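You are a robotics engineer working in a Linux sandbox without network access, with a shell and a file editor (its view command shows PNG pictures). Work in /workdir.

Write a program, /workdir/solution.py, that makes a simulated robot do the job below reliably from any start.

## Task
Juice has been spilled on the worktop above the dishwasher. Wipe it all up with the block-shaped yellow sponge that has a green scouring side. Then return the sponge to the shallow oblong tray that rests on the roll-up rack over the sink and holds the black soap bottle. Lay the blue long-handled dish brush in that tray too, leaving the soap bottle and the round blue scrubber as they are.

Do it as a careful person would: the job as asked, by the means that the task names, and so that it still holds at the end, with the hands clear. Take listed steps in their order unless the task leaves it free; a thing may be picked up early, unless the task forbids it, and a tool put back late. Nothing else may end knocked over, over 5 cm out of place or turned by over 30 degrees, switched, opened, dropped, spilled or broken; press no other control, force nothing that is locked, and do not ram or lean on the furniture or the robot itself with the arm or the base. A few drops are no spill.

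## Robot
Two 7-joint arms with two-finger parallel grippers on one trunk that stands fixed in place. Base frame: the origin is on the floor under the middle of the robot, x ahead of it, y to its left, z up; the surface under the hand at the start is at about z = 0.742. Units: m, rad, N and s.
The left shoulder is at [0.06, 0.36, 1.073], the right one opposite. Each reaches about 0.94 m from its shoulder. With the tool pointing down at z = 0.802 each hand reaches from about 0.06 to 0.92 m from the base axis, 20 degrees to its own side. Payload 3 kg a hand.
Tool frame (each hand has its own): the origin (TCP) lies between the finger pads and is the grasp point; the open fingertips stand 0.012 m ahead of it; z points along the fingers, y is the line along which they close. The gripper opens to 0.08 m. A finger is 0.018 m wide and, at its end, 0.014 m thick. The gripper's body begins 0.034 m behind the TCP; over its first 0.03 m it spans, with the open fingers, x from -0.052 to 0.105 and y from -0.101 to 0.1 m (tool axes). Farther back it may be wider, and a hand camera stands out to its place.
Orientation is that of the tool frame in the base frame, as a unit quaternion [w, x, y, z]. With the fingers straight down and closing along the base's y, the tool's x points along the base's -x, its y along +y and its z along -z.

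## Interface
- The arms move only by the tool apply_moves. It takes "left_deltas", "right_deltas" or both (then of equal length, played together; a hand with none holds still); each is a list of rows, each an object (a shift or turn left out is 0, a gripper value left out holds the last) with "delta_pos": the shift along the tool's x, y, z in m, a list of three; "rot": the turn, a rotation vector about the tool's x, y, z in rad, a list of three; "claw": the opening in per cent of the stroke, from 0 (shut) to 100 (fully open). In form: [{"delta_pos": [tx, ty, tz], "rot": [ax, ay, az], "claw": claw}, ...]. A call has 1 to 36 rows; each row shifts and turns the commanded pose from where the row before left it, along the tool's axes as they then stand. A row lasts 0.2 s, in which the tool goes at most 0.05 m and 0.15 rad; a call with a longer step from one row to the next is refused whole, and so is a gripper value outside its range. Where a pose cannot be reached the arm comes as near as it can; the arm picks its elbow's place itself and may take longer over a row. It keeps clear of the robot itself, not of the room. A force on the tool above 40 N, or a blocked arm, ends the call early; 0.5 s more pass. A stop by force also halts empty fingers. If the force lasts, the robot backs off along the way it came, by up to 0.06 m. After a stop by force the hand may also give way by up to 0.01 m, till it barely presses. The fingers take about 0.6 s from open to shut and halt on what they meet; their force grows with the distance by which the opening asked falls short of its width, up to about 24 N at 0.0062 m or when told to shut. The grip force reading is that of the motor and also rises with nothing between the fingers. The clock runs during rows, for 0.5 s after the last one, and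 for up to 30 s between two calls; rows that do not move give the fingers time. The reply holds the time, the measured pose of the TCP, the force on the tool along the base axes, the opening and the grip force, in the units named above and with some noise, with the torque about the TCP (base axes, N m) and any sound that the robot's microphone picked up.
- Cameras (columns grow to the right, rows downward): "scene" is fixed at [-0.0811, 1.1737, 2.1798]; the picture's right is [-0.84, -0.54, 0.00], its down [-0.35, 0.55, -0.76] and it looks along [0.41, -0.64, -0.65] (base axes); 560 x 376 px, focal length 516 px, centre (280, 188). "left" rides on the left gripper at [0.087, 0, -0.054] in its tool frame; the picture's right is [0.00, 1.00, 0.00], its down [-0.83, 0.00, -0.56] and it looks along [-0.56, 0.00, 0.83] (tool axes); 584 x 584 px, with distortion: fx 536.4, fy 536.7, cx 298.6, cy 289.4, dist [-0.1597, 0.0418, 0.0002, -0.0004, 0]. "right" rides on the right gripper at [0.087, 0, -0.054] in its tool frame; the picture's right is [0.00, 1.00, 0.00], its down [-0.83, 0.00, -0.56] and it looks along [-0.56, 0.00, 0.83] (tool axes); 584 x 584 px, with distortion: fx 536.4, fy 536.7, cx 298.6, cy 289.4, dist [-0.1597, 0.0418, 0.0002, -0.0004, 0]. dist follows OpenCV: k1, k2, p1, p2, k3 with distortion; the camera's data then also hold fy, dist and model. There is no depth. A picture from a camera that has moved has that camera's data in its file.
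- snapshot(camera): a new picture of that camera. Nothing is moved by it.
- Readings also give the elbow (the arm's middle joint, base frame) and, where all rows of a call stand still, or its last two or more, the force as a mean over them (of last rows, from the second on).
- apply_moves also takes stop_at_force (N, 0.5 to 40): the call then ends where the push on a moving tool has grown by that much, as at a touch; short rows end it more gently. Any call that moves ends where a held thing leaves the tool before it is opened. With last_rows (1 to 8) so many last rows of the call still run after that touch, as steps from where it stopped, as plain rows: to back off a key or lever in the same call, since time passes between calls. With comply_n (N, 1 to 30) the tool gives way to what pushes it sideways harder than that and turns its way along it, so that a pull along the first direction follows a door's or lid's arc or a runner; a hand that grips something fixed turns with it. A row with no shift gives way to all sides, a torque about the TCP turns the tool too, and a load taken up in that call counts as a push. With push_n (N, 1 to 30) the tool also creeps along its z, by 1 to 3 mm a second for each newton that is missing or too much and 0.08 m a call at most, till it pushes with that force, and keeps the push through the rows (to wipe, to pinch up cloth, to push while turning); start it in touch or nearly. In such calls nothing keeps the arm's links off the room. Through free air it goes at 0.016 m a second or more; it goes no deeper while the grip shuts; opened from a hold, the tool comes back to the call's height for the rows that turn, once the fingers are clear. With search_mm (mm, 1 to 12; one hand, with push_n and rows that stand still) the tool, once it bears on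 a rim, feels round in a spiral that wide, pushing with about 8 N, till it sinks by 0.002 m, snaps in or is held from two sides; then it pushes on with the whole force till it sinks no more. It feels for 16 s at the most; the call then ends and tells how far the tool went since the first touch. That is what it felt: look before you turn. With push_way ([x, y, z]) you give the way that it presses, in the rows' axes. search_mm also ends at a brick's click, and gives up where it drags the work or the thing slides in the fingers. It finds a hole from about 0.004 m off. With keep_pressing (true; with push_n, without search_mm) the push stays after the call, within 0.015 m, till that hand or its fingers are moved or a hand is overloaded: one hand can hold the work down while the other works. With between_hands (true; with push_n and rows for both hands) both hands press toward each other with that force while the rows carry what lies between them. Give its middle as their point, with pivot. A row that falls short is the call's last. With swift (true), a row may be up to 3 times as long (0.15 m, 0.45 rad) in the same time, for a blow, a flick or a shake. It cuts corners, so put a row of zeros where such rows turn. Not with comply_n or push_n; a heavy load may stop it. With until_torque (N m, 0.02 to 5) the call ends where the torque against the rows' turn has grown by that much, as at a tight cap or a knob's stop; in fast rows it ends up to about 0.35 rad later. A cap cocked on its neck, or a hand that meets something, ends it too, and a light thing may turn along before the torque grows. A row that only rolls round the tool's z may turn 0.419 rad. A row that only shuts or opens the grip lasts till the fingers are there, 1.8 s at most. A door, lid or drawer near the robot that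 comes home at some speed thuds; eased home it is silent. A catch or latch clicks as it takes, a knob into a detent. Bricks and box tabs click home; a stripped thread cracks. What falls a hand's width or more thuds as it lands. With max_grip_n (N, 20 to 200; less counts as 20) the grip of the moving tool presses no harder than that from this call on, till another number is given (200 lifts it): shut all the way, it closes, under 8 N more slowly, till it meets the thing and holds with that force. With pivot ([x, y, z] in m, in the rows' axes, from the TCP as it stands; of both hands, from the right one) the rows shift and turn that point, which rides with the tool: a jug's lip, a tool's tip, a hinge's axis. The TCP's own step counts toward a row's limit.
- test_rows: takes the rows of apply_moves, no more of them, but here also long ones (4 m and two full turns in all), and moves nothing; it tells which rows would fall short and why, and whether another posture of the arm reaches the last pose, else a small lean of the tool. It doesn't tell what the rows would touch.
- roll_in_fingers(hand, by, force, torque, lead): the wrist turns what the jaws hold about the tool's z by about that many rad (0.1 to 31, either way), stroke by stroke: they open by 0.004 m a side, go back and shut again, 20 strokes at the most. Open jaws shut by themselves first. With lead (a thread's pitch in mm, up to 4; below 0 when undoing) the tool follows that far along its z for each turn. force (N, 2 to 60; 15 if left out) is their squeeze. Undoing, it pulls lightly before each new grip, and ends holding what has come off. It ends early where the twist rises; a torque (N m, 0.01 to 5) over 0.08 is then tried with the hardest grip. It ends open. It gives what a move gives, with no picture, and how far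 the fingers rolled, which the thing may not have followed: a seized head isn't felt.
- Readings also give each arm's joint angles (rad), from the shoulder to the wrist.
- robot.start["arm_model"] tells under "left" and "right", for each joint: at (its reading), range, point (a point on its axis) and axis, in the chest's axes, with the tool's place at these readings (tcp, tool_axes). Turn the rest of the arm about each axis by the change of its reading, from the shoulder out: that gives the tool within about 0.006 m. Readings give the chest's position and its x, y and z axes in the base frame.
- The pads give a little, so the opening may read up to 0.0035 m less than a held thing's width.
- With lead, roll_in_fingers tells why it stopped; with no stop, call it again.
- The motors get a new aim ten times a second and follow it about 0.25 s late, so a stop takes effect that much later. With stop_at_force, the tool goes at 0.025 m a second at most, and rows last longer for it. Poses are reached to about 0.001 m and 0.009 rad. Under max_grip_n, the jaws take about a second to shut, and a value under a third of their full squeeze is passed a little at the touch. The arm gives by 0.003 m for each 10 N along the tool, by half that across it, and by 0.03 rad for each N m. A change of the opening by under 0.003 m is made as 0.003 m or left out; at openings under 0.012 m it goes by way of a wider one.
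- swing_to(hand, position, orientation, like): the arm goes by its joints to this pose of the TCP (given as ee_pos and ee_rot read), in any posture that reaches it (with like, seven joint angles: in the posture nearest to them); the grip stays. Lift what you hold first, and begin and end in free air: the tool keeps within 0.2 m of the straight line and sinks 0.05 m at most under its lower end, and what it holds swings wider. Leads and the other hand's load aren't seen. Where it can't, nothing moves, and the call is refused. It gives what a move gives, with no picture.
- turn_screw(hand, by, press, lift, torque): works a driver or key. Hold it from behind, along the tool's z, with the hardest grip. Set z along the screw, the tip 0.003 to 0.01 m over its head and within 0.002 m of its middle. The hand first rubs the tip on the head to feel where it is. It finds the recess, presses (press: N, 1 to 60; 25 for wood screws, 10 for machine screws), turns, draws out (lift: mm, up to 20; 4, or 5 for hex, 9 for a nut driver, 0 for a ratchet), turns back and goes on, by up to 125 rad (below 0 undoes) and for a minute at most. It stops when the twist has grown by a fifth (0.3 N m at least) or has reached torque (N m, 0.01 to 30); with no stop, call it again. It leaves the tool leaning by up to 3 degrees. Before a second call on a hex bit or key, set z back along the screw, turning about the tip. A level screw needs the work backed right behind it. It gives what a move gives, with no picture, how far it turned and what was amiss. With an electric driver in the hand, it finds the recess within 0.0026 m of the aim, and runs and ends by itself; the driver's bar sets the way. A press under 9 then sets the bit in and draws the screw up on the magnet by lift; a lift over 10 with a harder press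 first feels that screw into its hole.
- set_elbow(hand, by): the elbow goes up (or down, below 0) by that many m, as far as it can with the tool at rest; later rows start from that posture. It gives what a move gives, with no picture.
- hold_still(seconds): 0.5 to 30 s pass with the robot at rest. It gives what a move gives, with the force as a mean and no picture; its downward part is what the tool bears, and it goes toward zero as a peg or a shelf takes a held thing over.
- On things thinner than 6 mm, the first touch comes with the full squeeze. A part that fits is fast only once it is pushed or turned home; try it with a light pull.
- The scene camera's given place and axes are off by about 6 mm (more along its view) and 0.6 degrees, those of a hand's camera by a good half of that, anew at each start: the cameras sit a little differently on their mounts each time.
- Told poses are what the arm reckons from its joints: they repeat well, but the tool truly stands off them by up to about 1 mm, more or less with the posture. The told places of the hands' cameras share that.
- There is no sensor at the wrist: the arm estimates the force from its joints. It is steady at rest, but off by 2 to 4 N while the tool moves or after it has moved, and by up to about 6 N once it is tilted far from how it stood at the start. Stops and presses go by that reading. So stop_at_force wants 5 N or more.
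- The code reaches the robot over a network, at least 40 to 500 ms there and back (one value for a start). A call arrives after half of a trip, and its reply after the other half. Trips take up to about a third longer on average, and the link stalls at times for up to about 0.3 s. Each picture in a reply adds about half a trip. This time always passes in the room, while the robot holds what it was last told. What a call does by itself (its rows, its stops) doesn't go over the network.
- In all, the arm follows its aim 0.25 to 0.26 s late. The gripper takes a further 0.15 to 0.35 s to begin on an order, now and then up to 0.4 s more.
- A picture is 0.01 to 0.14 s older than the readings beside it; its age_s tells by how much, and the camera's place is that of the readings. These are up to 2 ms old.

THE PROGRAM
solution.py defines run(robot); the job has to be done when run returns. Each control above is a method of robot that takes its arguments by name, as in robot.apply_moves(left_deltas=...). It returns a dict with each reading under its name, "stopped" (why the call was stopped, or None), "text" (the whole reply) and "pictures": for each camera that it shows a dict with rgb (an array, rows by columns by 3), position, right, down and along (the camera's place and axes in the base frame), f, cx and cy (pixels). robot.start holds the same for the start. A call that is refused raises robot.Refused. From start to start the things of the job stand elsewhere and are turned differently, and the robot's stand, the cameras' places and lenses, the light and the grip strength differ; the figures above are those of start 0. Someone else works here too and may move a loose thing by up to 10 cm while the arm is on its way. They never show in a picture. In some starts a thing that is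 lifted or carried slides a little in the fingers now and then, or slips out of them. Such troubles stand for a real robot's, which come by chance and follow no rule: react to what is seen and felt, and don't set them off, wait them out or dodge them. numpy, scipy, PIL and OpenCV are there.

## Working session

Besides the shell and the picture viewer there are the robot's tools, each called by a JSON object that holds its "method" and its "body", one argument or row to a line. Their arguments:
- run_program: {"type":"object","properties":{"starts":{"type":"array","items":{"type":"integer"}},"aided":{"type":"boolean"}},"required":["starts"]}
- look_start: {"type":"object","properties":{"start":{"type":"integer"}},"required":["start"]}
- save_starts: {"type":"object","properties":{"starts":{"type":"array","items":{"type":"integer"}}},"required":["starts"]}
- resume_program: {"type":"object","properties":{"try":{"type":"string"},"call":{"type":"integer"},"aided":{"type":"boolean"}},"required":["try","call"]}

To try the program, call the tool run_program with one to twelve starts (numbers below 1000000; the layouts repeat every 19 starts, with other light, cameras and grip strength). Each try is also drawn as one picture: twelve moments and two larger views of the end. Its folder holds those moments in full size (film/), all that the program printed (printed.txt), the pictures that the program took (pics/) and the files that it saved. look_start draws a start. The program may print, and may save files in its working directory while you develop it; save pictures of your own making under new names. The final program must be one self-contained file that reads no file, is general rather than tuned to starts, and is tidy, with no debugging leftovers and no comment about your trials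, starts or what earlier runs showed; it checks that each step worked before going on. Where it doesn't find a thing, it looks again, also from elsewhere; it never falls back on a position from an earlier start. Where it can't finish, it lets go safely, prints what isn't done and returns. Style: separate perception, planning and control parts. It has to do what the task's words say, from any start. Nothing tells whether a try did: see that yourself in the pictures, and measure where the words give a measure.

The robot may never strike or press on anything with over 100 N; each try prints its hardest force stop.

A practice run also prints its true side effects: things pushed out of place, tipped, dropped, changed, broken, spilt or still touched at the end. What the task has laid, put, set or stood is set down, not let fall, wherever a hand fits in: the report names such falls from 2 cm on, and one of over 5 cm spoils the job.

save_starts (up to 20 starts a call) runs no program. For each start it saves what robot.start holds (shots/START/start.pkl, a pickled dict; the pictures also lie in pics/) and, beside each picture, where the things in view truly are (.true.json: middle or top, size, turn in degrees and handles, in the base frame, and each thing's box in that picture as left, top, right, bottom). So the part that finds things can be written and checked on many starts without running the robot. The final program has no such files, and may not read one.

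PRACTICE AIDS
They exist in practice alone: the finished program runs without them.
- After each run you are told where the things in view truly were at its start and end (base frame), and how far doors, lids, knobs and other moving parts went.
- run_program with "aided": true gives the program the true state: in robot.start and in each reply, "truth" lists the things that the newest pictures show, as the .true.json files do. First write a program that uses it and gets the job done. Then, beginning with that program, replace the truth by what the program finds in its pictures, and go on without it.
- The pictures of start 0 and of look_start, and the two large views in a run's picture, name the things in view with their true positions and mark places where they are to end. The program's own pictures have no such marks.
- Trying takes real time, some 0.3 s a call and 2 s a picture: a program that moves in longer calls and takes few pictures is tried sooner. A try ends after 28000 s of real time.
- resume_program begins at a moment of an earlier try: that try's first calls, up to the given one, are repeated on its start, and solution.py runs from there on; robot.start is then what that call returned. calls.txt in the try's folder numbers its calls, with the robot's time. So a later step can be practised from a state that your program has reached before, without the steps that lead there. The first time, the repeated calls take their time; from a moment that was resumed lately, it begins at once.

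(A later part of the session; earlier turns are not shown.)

```bash
cd /workdir && wc -l src/*.py && cat src/a_geometry.py src/c_planning.py
```

```text
  226 src/a_geometry.py
  476 src/b_perception.py
  471 src/c_planning.py
  128 src/d_control.py
  367 src/e_job.py
 1668 total
"""Wipe up spilled juice with the sponge, then lay the sponge and the dish brush in the tray.

Parts: geometry and shapes, perception, planning, control, and the job that ties them together.
Lengths are in metres, angles in radians; poses are 4 x 4 matrices in the base frame.
"""
import itertools
from dataclasses import dataclass, field
from functools import cached_property, lru_cache

import cv2
import numpy as np
from scipy import ndimage
from scipy.optimize import least_squares
from scipy.spatial import ConvexHull
from scipy.spatial.transform import Rotation

# ======================================================================================
# Geometry and shapes
# ======================================================================================

UP = np.array([0.0, 0.0, 1.0])
AHEAD = np.array([1.0, 0.0, 0.0])

HANDS = ("left", "right")
FINGERS_DOWN = np.diag([-1.0, 1.0, -1.0])
STROKE = 0.08
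CAMERA_AT = np.array([0.087, 0.0, -0.054])      # in the tool frame
CAMERA_ALONG = np.array([-0.56, 0.0, 0.83])

USUAL_WORKTOP_HEIGHT = 0.915        # first guess only; the height is measured in each run
USABLE_WORKTOP_DEPTH = 0.53         # from the wall, with a safe margin to the front edge
RACK_ABOVE_WORKTOP = 0.014
TRAY_HALF = np.array([0.185, 0.091])
TRAY_FLOOR_HALF = np.array([0.174, 0.080])
TRAY_FLOOR_ABOVE_WORKTOP = 0.017
TRAY_DEPTH = 0.015
SPONGE_HALF = np.array([0.055, 0.033, 0.014])
BRUSH_HEAD_LEAN = 0.093
SCRUBBER_RADIUS, SCRUBBER_HEIGHT = 0.054, 0.098
BOTTLE_RADIUS, BOTTLE_HEIGHT = 0.045, 0.24
TOWEL_STAND_RADIUS, TOWEL_STAND_HEIGHT = 0.075, 0.32


def turn(axis, angle):
    return Rotation.from_rotvec(angle * np.eye(3)["xyz".index(axis)]).as_matrix()


def make_pose(position=(0.0, 0.0, 0.0), rotation=np.eye(3)):
    pose = np.eye(4)
    pose[:3, :3], pose[:3, 3] = rotation, position
    return pose


def transform(pose, points):
    """Points carried by one pose, or by each of a stack of poses."""
    moved = np.atleast_2d(points) @ np.swapaxes(pose[..., :3, :3], -1, -2) + pose[..., None, :3, 3]
    return moved[..., 0, :] if np.ndim(points) == 1 else moved


def shifted(pose, offset):
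    return make_pose(pose[:3, 3] + offset, pose[:3, :3])


def backed_off(pose, distance):
    """A tool pose, or each of a stack, drawn back along its fingers."""
    return pose @ make_pose(-distance * UP)


def hand_rotation(yaw, lean=0.0, roll=0.0):
    """Fingers down, the camera looking toward the yaw; a positive lean points the fingers that way too."""
    return turn("z", yaw) @ turn("x", roll) @ turn("y", -lean) @ FINGERS_DOWN


def tool_pose(reading, hand):
    w, x, y, z = reading[f"{hand}_ee_rot"]
    return make_pose(reading[f"{hand}_ee_pos"], Rotation.from_quat([x, y, z, w]).as_matrix())


def heading(pose):
    return np.arctan2(pose[1, 0], pose[0, 0])


def wrapped(angle, middle=0.0):
    return (angle - middle + np.pi) % (2 * np.pi) - np.pi + middle


def angle_between(pose, other):
    return Rotation.from_matrix(pose[:3, :3].T @ other[:3, :3]).magnitude()


def distance_between(pose, other):
    return np.linalg.norm(pose[:3, 3] - other[:3, 3])


def ring(centre, radius, pitch=0.0, count=16):
    """A circle whose axis leans from z toward x by pitch."""
    angles = np.linspace(0, 2 * np.pi, count, endpoint=False)
    flat = radius * np.column_stack([np.cos(angles), np.sin(angles), np.zeros(count)])
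    return flat @ turn("y", pitch).T + centre


class Solid:
    """A convex body: the hull of its corner points."""

    def __init__(self, *corners):
        self.corners = np.vstack(corners)
        hull = ConvexHull(self.corners)
        self.triangles = hull.simplices
        self.planes = np.unique(hull.equations.round(6), axis=0)
        self.low, self.high = self.corners.min(0), self.corners.max(0)

    def at(self, pose):
        return Solid(transform(pose, self.corners))

    def distance(self, points):
        """A lower bound of each point's distance from the body, negative inside."""
        return (points @ self.planes[:, :3].T + self.planes[:, 3]).max(-1)

    def skin(self, spacing):
        """The corners, and points spread over the faces."""
        weights = np.array([(i, j, 24 - i - j) for i in range(25) for j in range(25 - i)]) / 24
        dense = (weights @ self.corners[self.triangles]).reshape(-1, 3)
        keep = np.unique(np.floor(dense / spacing), axis=0, return_index=True)[1]
        return np.vstack([self.corners, dense[keep]])


def box(xs, ys, zs):
    return Solid(list(itertools.product(xs, ys, zs)))


def cylinder(foot, radius, height):
    return Solid(ring(foot, radius), ring(foot + height * UP, radius))


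class Shape:
    """A thing made of convex parts. Each attitude is a rotation in which it lies at rest."""

    def __init__(self, name, parts, core, attitudes=(np.eye(3),), period=2 * np.pi):
        self.name, self.parts = name, parts
        self.core = np.array(core)          # middle of its bulkiest part
        self.attitudes = attitudes
        self.period = period                # the turn about z after which it looks the same
        self.corners = np.vstack([part.corners for part in parts])
        self.skin = np.vstack([part.skin(0.016) for part in parts])
        self.middle = (self.corners.min(0) + self.corners.max(0)) / 2
        self.radius = np.linalg.norm(self.corners - self.middle, axis=1).max()

    def resting(self, core_xy, rotation, support_z):
        """Its pose with this rotation, the core over core_xy and the lowest point on the support."""
        height = support_z - (self.corners @ rotation[2]).min()
        return make_pose([*(core_xy - (rotation @ self.core)[:2]), height], rotation)

    def attitude(self, pose):
        """The attitude of rest that is nearest to the pose."""
        return max(self.attitudes, key=lambda attitude: attitude[2] @ pose[2, :3])

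    def bottom(self, pose):
        return transform(pose, self.corners)[:, 2].min()

    def solids(self, pose):
        return [part.at(pose) for part in self.parts]

    def outlines(self, pose):
        return [transform(pose, part.corners) for part in self.parts]

    def displacement(self, pose, other):
        """How far the point that moves most lies apart in two poses."""
        return np.linalg.norm(transform(pose, self.corners) - transform(other, self.corners), axis=1).max()


def sponge_shape():
    """Origin in the middle, x along its length."""
    rounding = 0.011
    centres = np.array(list(itertools.product((-1, 1), repeat=3))) * (SPONGE_HALF - [rounding, rounding, 0])
    points = np.vstack([ring(centre, rounding - 0.001, count=12) for centre in centres])
    return Shape("sponge", [Solid(points[ConvexHull(points).vertices])], (0, 0, 0),
                 attitudes=[turn("x", roll) for roll in (0.0, np.pi / 2, -np.pi / 2)], period=np.pi)


def brush_shape():
    """Standing on its bristles: origin under the head, x along the handle."""
    def head(height, radius):
        return ring(0.003 * UP + height * turn("y", BRUSH_HEAD_LEAN)[:, 2], radius, BRUSH_HEAD_LEAN)

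    spine = [(0.012, 0.054, 0.007, 0.0), (0.078, 0.049, 0.0065, 0.2), (0.116, 0.038, 0.0068, 0.35),
             (0.173, 0.0125, 0.0058, 0.45), (0.188, 0.004, 0.0035, 0.5)]
    sections = [ring((x, 0, z), radius, np.pi / 2 + slope, 8) for x, z, radius, slope in spine]
    parts = [Solid(head(0.0, 0.029), head(0.039, 0.021)),
             Solid(head(0.039, 0.0235), head(0.049, 0.023), head(0.054, 0.014)),
             Solid(*sections[0:2]), Solid(*sections[1:3]), Solid(*sections[2:5])]
    toppled = [turn("y", pitch) @ turn("x", side * roll) for roll, pitch in ((1.63, 0.12), (2.7, 0.1))
               for side in (-1, 1)]
    return Shape("dish brush", parts, (0.003, 0, 0.033), attitudes=[np.eye(3), *toppled])


def scrubber_shape():
    """Origin under the middle, x along its loop handle."""
    body = Solid(ring((0, 0, 0), 0.049, count=24), ring((0, 0, 0.046), 0.053, count=24))
    loop = Solid([(x, y, z) for y in (-0.008, 0.008) for side in (-1, 1)
                  for x, z in ((0.047 * side, 0.05), (0.045 * side, 0.075), (0.028 * side, 0.094))])
    return Shape("scrubber", [body, loop], (0, 0, 0.04), period=np.pi)


SPONGE, BRUSH, SCRUBBER = sponge_shape(), brush_shape(), scrubber_shape()


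@lru_cache(maxsize=64)
def finger_solids(opening, swell=0.0):
    """The two fingers in the tool frame."""
    return [Solid([(x, side * y, z) for x in (-0.009 - swell, 0.009 + swell)
                   for z, thickness in ((0.012 + swell, 0.014), (-0.034, 0.026))
                   for y in (opening / 2 - swell, opening / 2 + thickness + swell)])
            for side in (-1, 1)]


HAND_BODY = [box((-0.052, 0.035), (-0.101, 0.101), (-0.1, -0.034)),
             box((0.0, 0.105), (-0.035, 0.035), (-0.08, -0.034)),
             cylinder(-0.26 * UP, 0.06, 0.16)]


@lru_cache(maxsize=None)
def hand_skin(opening):
    return np.vstack([solid.skin(0.012) for solid in finger_solids(opening)]
                     + [solid.skin(0.022) for solid in HAND_BODY])


# ======================================================================================
# Planning
# ======================================================================================

HOVER = 0.09                # the hand looks at a thing from this far back before it takes it
CARRY_OPENING = 0.06
APPROACH_PLAY, RELEASE_PLAY = 0.018, 0.005      # the least by which the fingers open wider than a thing
TURN_PER_METRE = 3.0        # a turn by this angle takes as long as a shift by a metre
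RELAY_COST = 1.5            # costs have no unit; 1 is about one thing done at the edge of what is safe


def shortfall(value, least, plenty):
    """A cost that grows from 0 at plenty to 1 at least, and is infinite below that."""
    return np.where(value < least, np.inf, np.clip((plenty - value) / (plenty - least), 0, 1) ** 2)


def gaps(poses, points, solids, limit):
    """For each pose and solid, the least distance of the carried points from it, up to the limit."""
    placed = transform(poses, points)
    low, high = placed.min(1), placed.max(1)
    result = np.full((len(poses), len(solids)), limit)
    for column, solid in enumerate(solids):
        rows = np.flatnonzero(((low < solid.high + limit) & (high > solid.low - limit)).all(1))
        near = placed[rows]
        i, j = np.nonzero(((near > solid.low - limit) & (near < solid.high + limit)).all(2))
        np.minimum.at(result[:, column], rows[i], solid.distance(near[i, j]))
    return result


def least_gap(poses, points, solids, limit):
    return gaps(poses, points, solids, limit).min(1, initial=limit)


def hand_gap(tools, opening, solids):
    """How near the hand comes to the solids as it enters or leaves each of these poses."""
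    skin = hand_skin(round(min(opening, STROKE), 3))
    return np.minimum(*(least_gap(backed_off(tools, back), skin, solids, 0.012) for back in (0, HOVER)))


def crowding(tools, openings, solids):
    """The cost of bringing the hand into each of these poses, each with its own opening."""
    gap = np.zeros(len(tools))
    for opening in np.unique(openings):
        gap[openings == opening] = hand_gap(tools[openings == opening], opening, solids)
    return shortfall(gap, 0.003, 0.012)


class Reach:
    """Where one arm can hold its hand, and the way that it takes between poses."""

    def __init__(self, start, hand):
        model = start["arm_model"][hand]
        joints, tool_axes = np.array(model["point"]), np.array(model["tool_axes"])
        self.shoulder = start["chest position"] + joints[0] @ np.array(start["chest axes"])
        self.span = np.linalg.norm(joints[3] - joints[1]) + np.linalg.norm(joints[4] - joints[3])
        to_wrist = tool_axes @ (joints[5] - model["tcp"])
        self.wrist_back, self.wrist_out = -to_wrist[2], np.hypot(*to_wrist[:2])
        twists = -np.sign(tool_axes[2] @ model["axis"][6]) * np.array(model["range"][6])
        self.mid_twist, self.max_twist = twists.mean(), np.ptp(twists) / 2
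        outward = np.sign(self.shoulder[1])
        self.parking = make_pose(self.shoulder + [0.36, 0.08 * outward, 0.12], FINGERS_DOWN)

    def azimuth(self, point):
        return np.arctan2(point[1] - self.shoulder[1], point[0] - self.shoulder[0])

    def posture(self, tools):
        """The length that the arm has to spare, and the twist of its last joint."""
        to_shoulder = np.einsum("...i,...ij->...j", self.shoulder - tools[..., :3, 3], tools[..., :3, :3])
        x, y, z = np.moveaxis(to_shoulder, -1, 0)
        slack = self.span - np.hypot(np.hypot(x, y) - self.wrist_out, z + self.wrist_back)
        return slack, wrapped(np.arctan2(y, x), self.mid_twist)

    def strain(self, tools):
        """The cost of holding the hand in each of these poses."""
        slack, twist = self.posture(tools)
        spare_twist = self.max_twist - np.abs(twist - self.mid_twist)
        return shortfall(slack, 0.012, 0.05) + shortfall(spare_twist, 0.2, 0.6) + 0.1 * np.abs(twist)

    def work_strain(self, tools):
        """The same for poses that the hand has to enter and leave."""
        return np.maximum(self.strain(tools), self.strain(backed_off(tools, HOVER)))

    def passable(self, tools):
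        slack, twist = self.posture(tools)
        return slack.min() > 0.005 and np.abs(twist - self.mid_twist).max() < self.max_twist - 0.08

    def coordinates(self, tool):
        """Position, tilt and yaw, the yaw counted the way round that the wrist can turn."""
        w, x, y, z = np.roll(Rotation.from_matrix(tool[:3, :3] @ FINGERS_DOWN).as_quat(), 1)
        yaw = wrapped(2 * np.arctan2(z, w), self.azimuth(tool[:3, 3]) + self.posture(tool)[1])
        tilt = Rotation.from_matrix(turn("z", -yaw) @ tool[:3, :3] @ FINGERS_DOWN).as_rotvec()
        return np.array([*tool[:3, 3], *tilt, yaw])

    def sweep(self, waypoints, step):
        """Poses at most a step apart along the waypoints; each inner waypoint comes twice."""
        keys = [self.coordinates(waypoint) for waypoint in waypoints]
        samples = []
        for start, end in zip(keys, keys[1:]):
            change = end - start
            length = max(np.linalg.norm(change[:3]), np.linalg.norm(change[3:]) / TURN_PER_METRE)
            samples.extend(np.linspace(start, end, int(length / step) + 2))
        samples = np.array(samples)
        poses = np.tile(np.eye(4), (len(samples), 1, 1))
        rotations = Rotation.from_rotvec(samples[:, 6:] * UP) * Rotation.from_rotvec(samples[:, 3:6])
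        poses[:, :3, :3], poses[:, :3, 3] = rotations.as_matrix() @ FINGERS_DOWN, samples[:, :3]
        return poses


@dataclass
class Grasp:
    pose: np.ndarray        # of the tool, in the thing's frame
    width: float            # of the thing between the pads
    opening: float          # to ask of the fingers
    force: float            # the least with which they have to press
< truncated lines 348-469 >
...        return np.inf
        return 25 * round(max(heights.max() - 0.062, 0) + min(0.085, ahead[0], ahead[-1]) - min(0.085, ahead.min()), 3)

    def carry_route(self, hand, shape, hold, start, goal, max_risk=np.inf):
        """The safest waypoints for a held thing, or None; hold is its pose in the tool frame."""
        bottoms = np.array([shape.bottom(tool @ hold) for tool in (start, goal)])
        levels = self.kitchen.worktop_z + np.array([0.03, 0.047, 0.06, 0.08, 0.135])
        rises = [level - bottoms for level in levels if level > bottoms[1] + 0.014]
        pulls = [(0.0, 0.0, 0.0), (-0.06, 0.0, 0.0), (-0.12, -0.015, 0.0), (-0.12, 0.015, 0.0), (-0.17, 0.0, 0.0)]
        routes = [(self.fall_risk(shape, hold, route), route) for route in self.detours(start, goal, rises, pulls)]
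        skins = [transform(hold, shape.skin), hand_skin(CARRY_OPENING)]
        solids = self.obstacles(hand, but=shape)
        return next((route for risk, route in sorted(routes, key=lambda item: item[0])
                     if risk < max_risk and self.is_clear(hand, route, skins, solids, 0.016)), None)

    def widest_opening(self, shape, tool, least):
        """The widest opening, from the least on, at which the fingers keep clear of all but the thing."""
        solids = self.kitchen.obstacles(but=shape)
        wanted = min(hand_gap(tool[None], least, solids)[0], 0.006)
        return next((opening for opening in np.arange(STROKE, least, -0.003)
                     if hand_gap(tool[None], opening, solids)[0] >= wanted), min(least, STROKE))

    def viewpoints(self, hand, target, distance):
        """Up to two poses in which the hand's camera looks at the target from different sides."""
        reach, solids, poses = self.reaches[hand], self.obstacles(hand), []
        for side in (-1, 1):
            for farther, lean, spread in itertools.product((0.0, 0.06, 0.12), (0.0, -0.25, 0.2, 0.4), (0.4, 0.2)):
                rotation = hand_rotation(reach.azimuth(target) + side * spread, lean)
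                pose = make_pose(target - rotation @ (CAMERA_AT + (distance + farther) * CAMERA_ALONG), rotation)
                if (pose[0, 3] > 0.32 and reach.strain(pose) < 0.3
                        and least_gap(pose[None], hand_skin(STROKE), solids, 0.05)[0] >= 0.04):
                    poses.append(pose)
                    break
        return poses

    # ---- places

    def tray_places(self, shape, attitude, solids, corner_liking=2.0):
        """Distinct places on the tray's floor, by the room left all round and their nearness to a front corner."""
        cores = plane_grid(np.zeros(3), TRAY_FLOOR_HALF - 0.02, 0.003).reshape(-1, 3)[:, :2]
        skews = (0.0,) if shape is SPONGE else np.arange(-7, 8) * 0.04
        ways = np.arange(4) * np.pi / 2 if shape is SPONGE else (0.0, np.pi)
        poses, rooms = [], []
        for way, skew in itertools.product(ways, skews):
            outline = ((shape.corners - shape.core) @ (turn("z", way + skew) @ attitude).T)[:, :2]
            room = (TRAY_FLOOR_HALF - np.maximum(cores + outline.max(0), -cores - outline.min(0))).min(1)
            poses.append(resting_poses(shape, attitude, cores[room > -0.001], [way + skew], 0.0))
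            rooms.append(room[room > -0.001])
        poses, room = np.concatenate(poses), np.concatenate(rooms)
        for skin, count in ((shape.skin[::16], 3000), (shape.skin, 800)):
            room = np.minimum(room, least_gap(self.kitchen.tray @ poses, skin, solids, 0.016))
            along, across, _ = transform(poses, shape.core).T
            costs = 3 * shortfall(room, -0.001, 0.016) + corner_liking * (0.2 + along - np.abs(across))
            keep = np.argsort(costs)[:count]
            poses, room, costs = poses[keep], room[keep], costs[keep]
        cells = np.column_stack([transform(poses, shape.core)[:, :2] // (0.011, 0.0029), poses[:, :2, 0].round()])
        distinct = np.unique(cells, axis=0, return_index=True)[1]
        return Places(self.kitchen.tray @ poses[distinct], costs[distinct]).cheapest(120)

    def final_places(self, shape, attitude):
        """Places in the tray; the sponge leaves all the room that it can for a brush that is still to come."""
        kitchen = self.kitchen
        places = self.tray_places(shape, attitude, kitchen.tray_contents() + kitchen.loose_solids(but=shape))
        if shape is SPONGE and not kitchen.in_tray(BRUSH):
            kept = self.tray_places(BRUSH, BRUSH.attitudes[0], kitchen.tray_contents(), corner_liking=60.0)
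            solids = [solid for pose in kept.poses[:1] for solid in BRUSH.solids(pose)]
            places.costs += 5 * shortfall(least_gap(places.poses, shape.skin, solids, 0.028), 0.0, 0.028)
        return places

    def worktop_places(self, shape, attitude, juice_room):
        """Places on the open worktop, away from where juice was seen."""
        kitchen = self.kitchen
        cores = plane_grid(*kitchen.worktop_area(), 0.03).reshape(-1, 3)[:, :2]
        poses = resting_poses(shape, attitude, cores, np.arange(12) * np.pi / 6, kitchen.worktop_z)
        poses = poses[transform(poses, shape.corners)[..., 0].min(1) > kitchen.front_x]
        skin = shape.skin[::4]
        costs = (shortfall(least_gap(poses, skin, kitchen.fixtures()[1:], 0.05), 0.02, 0.05)
                 + 2 * shortfall(least_gap(poses, skin, kitchen.loose_solids(but=shape), 0.11), 0.04, 0.11))
        if len(kitchen.juice):
            offsets = (0.002, 0, -0.1), (0, 0.002, 0.1), (0, 0, 0.1), (0, 0, -0.1)
            wet = Solid(*(kitchen.juice[::3] + offset for offset in offsets))
            costs += shortfall(least_gap(poses, skin, [wet], juice_room + 0.03), juice_room, juice_room + 0.03)
        return Places(poses, costs).cheapest(len(poses))

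    # ---- picking and placing

    def pick_costs(self, shape, grasps):
        """The cost of each grasp of the thing as it lies, a row for each hand."""
        tools = self.kitchen.things[shape] @ np.array([grasp.pose for grasp in grasps])
        costs, widths = np.transpose([(grasp.cost, grasp.width) for grasp in grasps])
        costs += crowding(tools, widths + APPROACH_PLAY, self.kitchen.obstacles(but=shape))
        return np.array([costs + self.reaches[hand].work_strain(tools) for hand in HANDS])

    def pairings(self, shape, grasps, pick_costs, places):
        """Plans that pair a hand and a grasp with a place, about the cheapest first; routes are not checked."""
        usable = np.flatnonzero(np.isfinite(pick_costs).any(0))
        tools = places.poses[:, None] @ np.array([grasp.pose for grasp in grasps])[usable]
        openings = np.array([grasp.width + RELEASE_PLAY for grasp in grasps])[usable]
        costs = np.array([picks[usable] + places.costs[:, None] + self.reaches[hand].work_strain(tools)
                          for hand, picks in zip(HANDS, pick_costs)])
        order = np.argsort(costs, axis=None)[:min(np.isfinite(costs).sum(), 15000)]
        solids, waiting = self.kitchen.obstacles(but=shape), []
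        for first in range(0, len(order), 600):
            batch = hands, spots, holds = np.unravel_index(order[first:first + 600], costs.shape)
            totals = costs[batch] + crowding(tools[spots, holds], openings[holds], solids)
            waiting += [Plan(shape, HANDS[hands[i]], grasps[usable[holds[i]]], places.poses[spots[i]], totals[i])
                        for i in np.flatnonzero(np.isfinite(totals))]
            waiting.sort(key=lambda plan: plan.cost)
            while waiting and waiting[0].cost < costs[batch].max() + 0.3:
                yield waiting.pop(0)
        yield from waiting

    def best_routable(self, plans, start, bound=np.inf):
        """The plan that is cheapest together with its route from the start, if one costs less than the bound."""
        best, tried = None, []
        for plan in itertools.takewhile(lambda plan: plan.cost < bound - 0.2 and len(tried) < 30, plans):
            key = plan.hand, id(plan.grasp)
            if tried.count(key) < 2:
                tried.append(key)
                hold = np.linalg.inv(plan.grasp.pose)
                route = self.carry_route(plan.hand, plan.shape, hold, start @ plan.grasp.pose,
                                         plan.goal @ plan.grasp.pose, bound - plan.cost)
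                if route:
                    plan.cost += self.fall_risk(plan.shape, hold, route)
                    best, bound = plan, plan.cost
        return best

    def finishes(self, shape, grasps, final_places):
        """For some hands and grasps, the cheapest plan to lay the thing in the tray, wherever it comes from."""
        free_picks = np.tile([grasp.cost for grasp in grasps], (len(HANDS), 1))
        plans = {}
        for plan in itertools.islice(self.pairings(shape, grasps, free_picks, final_places), 600):
            plans.setdefault((plan.hand, id(plan.grasp)), plan)
        return list(plans.values())

    def relay_places(self, shape, attitude, finishes, origin, juice_room):
        """Places on the worktop, by the way there and by how well a hand gets the thing from them into the tray."""
        places = self.worktop_places(shape, attitude, juice_room)
        onward = np.full(len(places.costs), 20.0)
        for plan in finishes:
            strain = self.reaches[plan.hand].work_strain(places.poses @ plan.grasp.pose)
            onward = np.minimum(onward, plan.cost + strain + 1.5 * self.travel(places.poses, plan.goal))
        for best in np.argsort(onward + places.costs)[:1]:
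            by_way_of_best = onward[best] + 2 * RELAY_COST + 6 * self.travel(places.poses, places.poses[best])
            onward = np.minimum(onward, by_way_of_best)
        costs = places.costs + onward + self.travel(places.poses, origin)
        order = np.argsort(costs)
        keep = np.concatenate([order[:300], order[300::11]])
        return Places(places.poses[keep], costs[keep])

    @staticmethod
    def travel(poses, other):
        """A small cost for the way from each pose to another."""
        turned = np.arccos(np.clip(poses[:, :3, 0] @ other[:3, 0], -1, 1))
        return np.linalg.norm(poses[:, :3, 3] - other[:3, 3], axis=1) + 0.05 * turned

    def choices(self, shape):
        pose = self.kitchen.things[shape]
        attitude = shape.attitude(pose)
        grasps = grasps_for(shape, attitude)
        return pose, attitude, grasps, self.pick_costs(shape, grasps), self.final_places(shape, attitude)

    def toward_tray(self, shape):
        """The next move of a thing: into the tray, or to where a hand can take it there; None if there is none."""
        pose, attitude, grasps, picks, finals = self.choices(shape)
        finishes = self.finishes(shape, grasps, finals)
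        if not finishes:
            return None
        relays = self.relay_places(shape, attitude, finishes, pose, 0.015)
        relays.costs += RELAY_COST + 3 * shortfall(self.travel(relays.poses, pose), 0.03, 0.1)
        relay = self.best_routable(self.pairings(shape, grasps, picks, relays), pose)
        finals.costs += self.travel(finals.poses, pose)
        bound = relay.cost if relay else np.inf
        return self.best_routable(self.pairings(shape, grasps, picks, finals), pose, bound) or relay

    def out_of_the_way(self, shape):
        """A move of a thing to well away from the juice and the other thing, or None."""
        pose, attitude, grasps, picks, finals = self.choices(shape)
        places = self.relay_places(shape, attitude, self.finishes(shape, grasps, finals), pose, 0.1)
        return self.best_routable(self.pairings(shape, grasps, picks, places), pose)

    def nearest_rest(self, hand, shape, hold, tool):
        """A route on which a held thing gets to the open worktop, or None."""
        places = self.worktop_places(shape, shape.attitude(tool @ hold), 0.015)
        tools = places.poses @ np.linalg.inv(hold)
        places.costs += self.reaches[hand].work_strain(tools) + 10 * self.travel(places.poses, tool @ hold)
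        goals = places.cheapest(8).poses @ np.linalg.inv(hold)
        routes = (self.carry_route(hand, shape, hold, tool, goal) for goal in goals)
        return next(filter(None, routes), None)

    # ---- wiping

    def strokes(self, juice, attitude, yaw, sense):
        """Poses of the sponge that sweep it broadside over all the juice, lane by lane and along the middle."""
        overlap, overshoot = 0.025, 0.04
        local = juice[:, :2] @ turn("z", yaw)[:2, :2]
        (left, near), (right, far) = local.min(0), local.max(0)
        middle, spread = (left + right) / 2, max((right - left) / 2 + overlap - SPONGE_HALF[0], 0.008)
        lanes = [*np.linspace(middle - spread, middle + spread, int(2 * spread / 0.05) + 2), middle]
        ends = (near - overshoot, far + overshoot)[::sense]
        return [SPONGE.resting(turn("z", yaw)[:2, :2] @ (lane, end), turn("z", yaw) @ attitude, self.kitchen.worktop_z)
                for lane in lanes for end in ends]

    def wiping(self, juice):
        """A plan to take the sponge, wipe over the juice and set the sponge down beside it, or None."""
        kitchen = self.kitchen
        pose, attitude, grasps, picks, finals = self.choices(SPONGE)
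        solids = kitchen.obstacles(but=SPONGE)[1:]
        options = []
        for index in np.argsort(picks, axis=None)[:12]:
            row, column = np.unravel_index(index, picks.shape)
            if picks[row, column] > 1.5:
                break
            reach, grasp = self.reaches[HANDS[row]], grasps[column]
            skin = np.vstack([hand_skin(STROKE), transform(np.linalg.inv(grasp.pose), SPONGE.skin)])
            for yaw in np.arange(12) * np.pi / 6:
                strokes = self.strokes(juice, attitude, yaw, 1)
                tools = reach.sweep([stroke @ grasp.pose for stroke in strokes], 0.04)
                to_edge = transform(np.array(strokes), SPONGE.corners)[..., 0].min() - kitchen.front_x
                cost = (picks[row, column] + reach.strain(tools).max() + shortfall(to_edge, -0.04, 0.01)
                        + 2 * shortfall(least_gap(tools, skin, solids, 0.04).min(), 0.008, 0.04))
                options.append((cost, row, column, yaw))
        finishes = self.finishes(SPONGE, grasps, finals)
        for cost, row, column, yaw in sorted(option for option in options if np.isfinite(option[0]))[:8]:
            strokes = min((self.strokes(juice, attitude, yaw, sense) for sense in (1, -1)),
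                          key=lambda strokes: distance_between(strokes[0], pose))
            only = np.full(picks.shape, np.inf)
            only[row, column] = cost
            rests = self.relay_places(SPONGE, attitude, finishes, strokes[-1], 0.015)
            plan = self.best_routable(self.pairings(SPONGE, grasps, only, rests), strokes[-1])
            if plan and self.best_routable([Plan(SPONGE, plan.hand, plan.grasp, strokes[0], cost)], pose):
                plan.strokes = strokes
                return plan
        return None
```

```bash
cd /workdir && cat src/d_control.py src/e_job.py
```

```text
# ======================================================================================
# Control
# ======================================================================================

FAST, STEADY, CAREFUL, CREEPING = 0.045, 0.025, 0.012, 0.002        # metres a row
MAX_ROWS = 36
TOUCH_FORCE = 6.0
WIPING_FORCE = 6.0


class Setback(Exception):
    """A step did not go as planned; it may work from a fresh look."""


def rows_through(poses):
    rows = []
    for pose, following in zip(poses, poses[1:]):
        step = np.linalg.inv(pose) @ following
        rows.append({"delta_pos": step[:3, 3].tolist(), "rot": Rotation.from_matrix(step[:3, :3]).as_rotvec().tolist()})
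    return rows


class Arm:
    """One arm with its gripper and camera."""

    def __init__(self, robot, hand):
        self.robot, self.hand = robot, hand
        self.reading = robot.start
        self.reach = Reach(robot.start, hand)
        self.camera = HandCamera(hand)
        self.load = None        # the HoldWatch of what it holds

    @property
    def pose(self):
        return tool_pose(self.reading, self.hand)

    @property
    def opening(self):
        return self.reading[f"{self.hand}_gripper_width"]

    @property
    def grip_force(self):
        return self.reading[f"{self.hand}_grip_force"]

    def grips_something(self):
        return self.opening > 0.005 and self.grip_force > 2.0

    def is_at(self, pose, tolerance=0.004):
        return distance_between(self.pose, pose) < tolerance and angle_between(self.pose, pose) < 8 * tolerance

    def look(self):
        return self.camera.view(self.robot.snapshot(camera=self.hand), self.pose, self.opening)

    def play(self, rows, **options):
        """Play rows; returns why they were stopped, or None."""
        for first in range(0, len(rows), MAX_ROWS):
            batch = {f"{self.hand}_deltas": rows[first:first + MAX_ROWS]}
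            try:
                self.reading = self.robot.apply_moves(**batch, **options)
            except self.robot.Refused as refusal:
                raise Setback(f"a move was refused ({refusal})") from refusal
            if self.reading["stopped"]:
                return self.reading["stopped"]
        return None

    def play_through(self, rows, **options):
        """Play rows that should meet nothing; returns False where they have to be taken up again.

        That is where a soft thing is reported lost although the fingers still press on it.
        """
        stopped = self.play(rows, **options)
        if stopped and not ("left the tool" in stopped and self.grips_something()):
            raise Setback(f"the {self.hand} arm was {stopped}")
        return not stopped

    def move(self, waypoints, step, **options):
        """Go through the waypoints and check the arrival."""
        for _ in range(4):
            rows = rows_through(self.reach.sweep([self.pose, *waypoints], step))
            ended = self.play_through(rows + [{}], **options)
            if self.is_at(waypoints[-1]):
                return
            if ended and not self.is_at(waypoints[-1], 0.03):
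                break
            waypoints = waypoints[-1:]
        raise Setback(f"the {self.hand} arm fell short")

    def lower(self, expected_drop):
        """Go down until something bears the hand; returns whether anything did.

        The force reading drifts while the arm moves, so a touch well above the expected height is tried again.
        """
        floor = shifted(self.pose, -(expected_drop + 0.012) * UP)
        for _ in range(4):
            before = self.pose[2, 3]
            rows = rows_through(self.reach.sweep([self.pose, floor], CREEPING))
            if not self.play(rows, stop_at_force=TOUCH_FORCE):
                return False
            if self.pose[2, 3] - floor[2, 3] < 0.016 or before - self.pose[2, 3] < 0.003:
                break
        return True

    def rub(self, target):
        """Slide to above or below the target point while pressing down."""
        for _ in range(4):
            to_tool = self.pose[:3, :3].T
            shift = to_tool @ ((target - self.pose[:3, 3]) * [1, 1, 0])
            count = int(np.linalg.norm(shift) / CAREFUL) + 1
            rows = [{}] + [{"delta_pos": (shift / count).tolist()}] * count
            if self.play_through(rows, push_n=WIPING_FORCE, push_way=(to_tool @ -UP).tolist()):
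                return
        raise Setback("a wiping stroke could not be finished")

    def back_off(self):
        """Draw the fingers back from what they stand around, as far as the arm reaches."""
        stages = backed_off(self.pose, 0.03), backed_off(self.pose, HOVER)
        self.play_through(rows_through(self.reach.sweep([self.pose, *stages], STEADY)) + [{}])

    def set_opening(self, opening):
        self.play([{"claw": 100 * opening / STROKE}])
        self.play([{}])

    def grip(self, opening, force):
        """Close to the opening, and on in small steps until the fingers press with the force."""
        for extra in (0.0, 0.004, 0.008, 0.012):
            self.set_opening(max(opening - extra, 0.0))
            if self.grip_force >= force:
                break
# ======================================================================================
# The job
# ======================================================================================

CLOSE_VIEW, WIDE_VIEW = 0.3, 0.45       # distances from which the hands look
SET_DOWN_FROM = 0.016


class Stuck(Exception):
    """The job cannot be carried on."""


class Job:
    def __init__(self, robot):
        self.robot = robot
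        self.kitchen = Kitchen()
        self.arms = {hand: Arm(robot, hand) for hand in HANDS}
        self.planner = Planner(self.kitchen, {hand: arm.reach for hand, arm in self.arms.items()})
        self.heights = []       # measurements of the worktop's height
        self.unsure = {SPONGE, BRUSH}       # things whose place has to be measured anew
        self.juice_left = None              # points at which juice was last seen

    # ---- getting about

    def travel(self, arm, goal):
        if not arm.is_at(goal):
            route = self.planner.free_route(arm.hand, arm.pose, goal)
            if route is None:
                raise Setback(f"no clear way for the {arm.hand} hand")
            arm.move(route[1:], FAST)

    def use(self, hand):
        """The arm, once the other one is out of its way."""
        for other in self.arms.values():
            if other.hand != hand:
                self.travel(other, other.reach.parking)
        return self.arms[hand]

    # ---- looking

    def look_at(self, target, distance):
        """Views of a point from two sides, by the hand that is best placed for it."""
        def remoteness(hand):
            arm = self.arms[hand]
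            return np.linalg.norm(target - arm.reach.shoulder) + 0.15 * arm.is_at(arm.reach.parking)

        options = [(hand, self.planner.viewpoints(hand, target, distance)) for hand in sorted(HANDS, key=remoteness)]
        hand, poses = max(options, key=lambda option: len(option[1]))
        arm, views = self.use(hand), []
        poses.sort(key=lambda pose: distance_between(pose, arm.pose) + 0.1 * angle_between(pose, arm.pose))
        for pose in poses:
            self.travel(arm, pose)
            views.append(arm.look())
        return views

    def search_points(self):
        """Points whose wide views together cover the worktop and the rack."""
        kitchen = self.kitchen
        return [np.array([kitchen.front_x + ahead, kitchen.sink_y + aside, kitchen.worktop_z])
                for ahead, aside in ((0.22, 0.3), (0.25, 0.02), (0.25, 0.55), (0.4, 0.25), (0.15, -0.2), (0.05, 0.3))]

    def without_scrubber(self, views):
        for view in views:
            view.hide(SCRUBBER.outlines(self.kitchen.scrubber), 8)
        return views

    def note_height(self, height):
        self.heights.append(height)
        self.kitchen.worktop_z = float(np.median(self.heights))

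    def start_views(self):
        start = self.robot.start
        hand_views = [arm.camera.view(start, arm.pose, arm.opening) for arm in self.arms.values()]
        return [View(start["pictures"]["scene"]), *hand_views]

    def lookouts(self):
        """Views from high up and near the robot, for when nothing is known yet."""
        for hand, yaw, lean in itertools.product(("right", "left"), (0.0, 0.6, -0.6), (0.2, -0.1)):
            arm = self.use(hand)
            self.travel(arm, make_pose(arm.reach.shoulder * [1, 0.5, 1] + [0.42, 0, 0.2], hand_rotation(yaw, lean)))
            yield [arm.look()]

    def find_tray(self, start_views):
        """Find the scrubber roughly, then look at the tray around it."""
        kitchen = self.kitchen
        for views in itertools.chain([start_views], self.lookouts()):
            rough = spot(SCRUBBER, views, kitchen.floor_z, lambda point: 0.4 < point[0] < 1.2 and abs(point[1]) < 0.6)
            if rough:
                kitchen.scrubber, kitchen.tray = rough.pose, make_pose(rough.pose[:3, 3])
                if self.measure_tray():
                    return
        raise Stuck("the tray was not found")

    def measure_tray(self):
        """Measure the tray and what stands in it; returns whether that worked."""
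        kitchen = self.kitchen
        for distance in (0.36, 0.44):
            views = self.look_at(transform(kitchen.tray, -0.04 * AHEAD), distance)
            for view in views if BRUSH in kitchen.things else []:
                view.hide(BRUSH.outlines(kitchen.things[BRUSH]), 4)
            scrubber = measure(SCRUBBER, views, kitchen.floor_z, lambda point: kitchen.tray_overhang(point) < 0.1)
            if scrubber is None or scrubber.match < FAIR_MATCH[SCRUBBER]:
                continue
            self.note_height(transform(scrubber.pose, SCRUBBER.core)[2] - SCRUBBER.core[2] - TRAY_FLOOR_ABOVE_WORKTOP)
            scrubber = settle(SCRUBBER, views, scrubber, kitchen.floor_z)
            tray = find_tray(views, scrubber.pose[:3, 3], kitchen.floor_z)
            if tray.match > 0.08:
                kitchen.scrubber, kitchen.tray = scrubber.pose, tray.pose
                kitchen.bottle = find_bottle(views, tray.pose)
                return True
        return False

    def locate(self, shape):
        """Measure a thing where it was last seen; where it is not there, search for it."""
        kitchen = self.kitchen
        last = kitchen.things.get(shape)
        target = None if last is None else transform(last, shape.middle)
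        lookouts = self.search_points() if last is None else [target, *self.search_points()]
        for _ in range(14):
            if target is None:
                if not lookouts:
                    break
                views = self.without_scrubber(self.look_at(lookouts.pop(0), WIDE_VIEW))
                rough = spot(shape, views, kitchen.worktop_z, kitchen.within_bounds)
                target = rough and transform(rough.pose, shape.middle)
                continue
            target[2] = kitchen.support_z(target) + 0.02
            views = self.without_scrubber(self.look_at(target, CLOSE_VIEW))
            sighting = measure(shape, views, kitchen.support_z(target), kitchen.within_bounds)
            if sighting is None or sighting.match < 0.4:
                target = None
                continue
            middle = transform(sighting.pose, shape.middle)
            if np.linalg.norm((middle - target)[:2]) > 0.06:
                target = middle
            elif sighting.match < FAIR_MATCH[shape]:
                target = None
            else:
                support_z = kitchen.support_z(transform(sighting.pose, shape.core))
                kitchen.things[shape] = settle(shape, views, sighting, support_z).pose
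                self.unsure.discard(shape)
                return sighting
        raise Stuck(f"the {shape.name} was not found")

    def survey(self):
        """Find the tray, the spill, the brush and the sponge; returns whether all were found."""
        kitchen = self.kitchen
        start_views = self.start_views()
        self.find_tray(start_views)
        views = []
        for point in self.search_points():
            pair = self.without_scrubber(self.look_at(point, WIDE_VIEW))
            views += pair
            kitchen.juice = find_juice(pair, kitchen.worktop_area(), 1e-4)
            if len(kitchen.juice):
                break
        else:
            return False
        self.juice_left = kitchen.juice
        kitchen.towel_stand = find_towel_stand(views + start_views[:1], kitchen.worktop_area())
        for shape in (BRUSH, SPONGE):
            rough = spot(shape, views, kitchen.worktop_z, kitchen.within_bounds)
            if rough:
                kitchen.things[shape] = rough.pose
        self.locate(BRUSH)
        self.note_height(self.locate(SPONGE).pose[2, 3] - SPONGE_HALF[2])
        return True

    def look_for_juice(self):
        """Note the juice that two close views show in and around the spill."""
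        kitchen = self.kitchen
        low, high = kitchen.juice.min(0), kitchen.juice.max(0)
        middle = np.array([*(low + high)[:2] / 2, kitchen.worktop_z])
        half = (high - low)[:2] / 2 + 0.07
        half[0] = min(half[0], middle[0] - kitchen.front_x + 0.02)
        views = self.look_at(middle, CLOSE_VIEW)
        if not views:
            raise Setback("the spill could not be looked at")
        for view in views:
            view.hide([corners for shape, pose in kitchen.things.items() for corners in shape.outlines(pose)], 12)
        self.juice_left = find_juice(views, (middle, half), 1.5e-5)

    # ---- handling

    def confirm(self, arm, shape, tolerance):
        """The thing's pose as the nearing hand sees it, if it still lies where it lay."""
        known = self.kitchen.things[shape]
        sighting = fit(shape, self.without_scrubber([arm.look()]), known, SLIDE_AND_TURN, stiffness=0.2)
        moved = np.linalg.norm(transform(sighting.pose - known, shape.core))
        turned = angle_between(sighting.pose, known)
        if sighting.match < 0.5 or moved > tolerance or turned > 0.3:
            raise Setback(f"the {shape.name} is not where it was")
        return sighting.pose if moved > 0.005 or turned > 0.12 else known

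    def take(self, plan):
        """Close in on the thing, checking on the way that it still lies there, and grip it."""
        shape, grasp, things = plan.shape, plan.grasp, self.kitchen.things
        arm = self.use(plan.hand)
        self.unsure.add(shape)
        self.travel(arm, backed_off(things[shape] @ grasp.pose, HOVER))
        things[shape] = self.confirm(arm, shape, 0.02)
        arm.move([backed_off(things[shape] @ grasp.pose, 0.035)], CAREFUL)
        self.confirm(arm, shape, 0.012)
        arm.move([things[shape] @ grasp.pose], CAREFUL, stop_at_force=10)
        arm.grip(grasp.opening, grasp.force)
        if not arm.grips_something():
            raise Setback(f"the fingers missed the {shape.name}")
        load = HoldWatch(shape, np.linalg.inv(grasp.pose), arm.look(), arm.pose)
        if load.seen.match < 0.4 or np.linalg.norm(transform(load.seen.pose - load.hold, shape.core)) > 0.015:
            raise Setback(f"the {shape.name} does not sit in the fingers as planned")
        arm.load = load

    def has_slid(self, arm):
        slid = arm.load.update(arm.look(), arm.pose)
        if arm.load.seen.match < 0.4 or not arm.grips_something():
            raise Setback(f"the {arm.load.shape.name} has left the fingers")
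        return slid

    def carry(self, arm, goal):
        """Bring the held thing to rest at the goal, without letting go."""
        load, route = arm.load, None
        for _ in range(16):
            if route is None:
                route = self.planner.carry_route(
                    arm.hand, load.shape, load.hold, arm.pose, goal @ np.linalg.inv(load.hold))
                if route is None:
                    raise Setback(f"no clear way to carry the {load.shape.name}")
                route = [*route[1:-1], shifted(route[-1], SET_DOWN_FROM * UP)]
            arm.move([route.pop(0)], STEADY)
            if self.has_slid(arm):
                route = None
            elif not route:
                if not arm.lower(SET_DOWN_FROM):
                    raise Setback(f"the {load.shape.name} met nothing to rest on")
                return
        raise Setback(f"the {load.shape.name} keeps sliding in the fingers")

    def release(self, arm):
        if arm.load:
            self.kitchen.things[arm.load.shape] = arm.pose @ arm.load.hold
            arm.load = None
        if arm.opening < RELEASE_OPENING - 0.002:
            arm.set_opening(RELEASE_OPENING)
        arm.back_off()
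        arm.set_opening(STROKE)

    def carry_out(self, plan):
        arm = self.arms[plan.hand]
        self.take(plan)
        if plan.strokes:
            self.carry(arm, plan.strokes[0])
            for stroke in plan.strokes[1:]:
                arm.rub((stroke @ np.linalg.inv(arm.load.hold))[:3, 3])
            self.has_slid(arm)
        self.carry(arm, plan.goal)
        self.release(arm)
        self.locate(plan.shape)

    def set_down_nearby(self, arm):
        load = arm.load
        try:
            rest = self.planner.nearest_rest(arm.hand, load.shape, load.hold, arm.pose)
            for waypoint in [*rest[1:-1], shifted(rest[-1], SET_DOWN_FROM * UP)] if rest else []:
                arm.move([waypoint], STEADY)
        except Setback as setback:
            print(f"while setting down: {setback}")
        if arm.grips_something():
            arm.lower(max(load.shape.bottom(arm.pose @ load.hold) - self.kitchen.worktop_z, 0.0) + 0.02)

    def let_go(self):
        """Set down whatever is still held, as near as is safe, and lift the hands clear."""
        for arm in self.arms.values():
            if arm.load and arm.grips_something():
                self.set_down_nearby(arm)
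            if arm.load or arm.opening < STROKE - 0.002 or arm.pose[2, 3] < self.kitchen.worktop_z + HOVER:
                self.release(arm)

    def persist(self, step, tries, complaint):
        """Repeat a step until it reports success; after a setback, let go and look afresh."""
        for _ in range(tries):
            try:
                self.let_go()
                if self.juice_left is not None:
                    for shape in list(self.unsure):
                        self.locate(shape)
                if step():
                    return
            except Setback as setback:
                print(f"trying again: {setback}")
        raise Stuck(complaint)

    # ---- the steps

    def wipe_up(self):
        def step():
            if len(self.juice_left):
                plan = self.planner.wiping(self.juice_left) or self.planner.out_of_the_way(BRUSH)
                if plan is None:
                    raise Stuck("there is no safe way to wipe")
                self.carry_out(plan)
                if plan.strokes:
                    self.look_for_juice()
            return len(self.juice_left) == 0

        self.persist(step, 8, "the juice could not be wiped up")

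    def put_in_tray(self, shape):
        kitchen, other, moves = self.kitchen, BRUSH if shape is SPONGE else SPONGE, []

        def step():
            if not kitchen.in_tray(shape):
                plan = self.planner.toward_tray(shape, moves.count(shape))
                if plan is None and other not in moves:
                    plan = self.planner.out_of_the_way(other)
                if plan is None:
                    raise Stuck(f"there is no safe way to move the {shape.name}")
                self.carry_out(plan)
                moves.append(plan.shape)
            return kitchen.in_tray(shape)

        self.persist(step, 10, f"the {shape.name} could not be laid in the tray")

    def inspect(self):
        """Look at the tray, what lies in it and the worktop once more."""
        if not self.measure_tray():
            return False
        self.locate(SPONGE)
        self.look_for_juice()
        return True

    def work(self):
        self.persist(self.survey, 3, "no juice was found on the worktop")
        for _ in range(3):
            self.wipe_up()
            self.put_in_tray(SPONGE)
            self.put_in_tray(BRUSH)
            self.persist(self.inspect, 3, "the result could not be checked")
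            if not self.undone():
                return

    def park(self):
        for arm in self.arms.values():
            self.travel(arm, arm.reach.parking)

    def undone(self):
        wiped = self.juice_left is not None and len(self.juice_left) == 0
        return ([] if wiped else ["wiping up the juice"]) + [
            f"laying the {shape.name} in the tray" for shape in (SPONGE, BRUSH)
            if shape in self.unsure or not self.kitchen.in_tray(shape)]


def run(robot):
    job = Job(robot)
    try:
        job.work()
    except Stuck as reason:
        print(f"giving up: {reason}")
    try:
        job.let_go()
        job.park()
    except Setback as setback:
        print(f"the hands could not be parked: {setback}")
    undone = job.undone()
    if undone:
        print("not done: " + "; ".join(undone))
    else:
        print("done: the juice is wiped up, the sponge and the brush lie in the tray")
```

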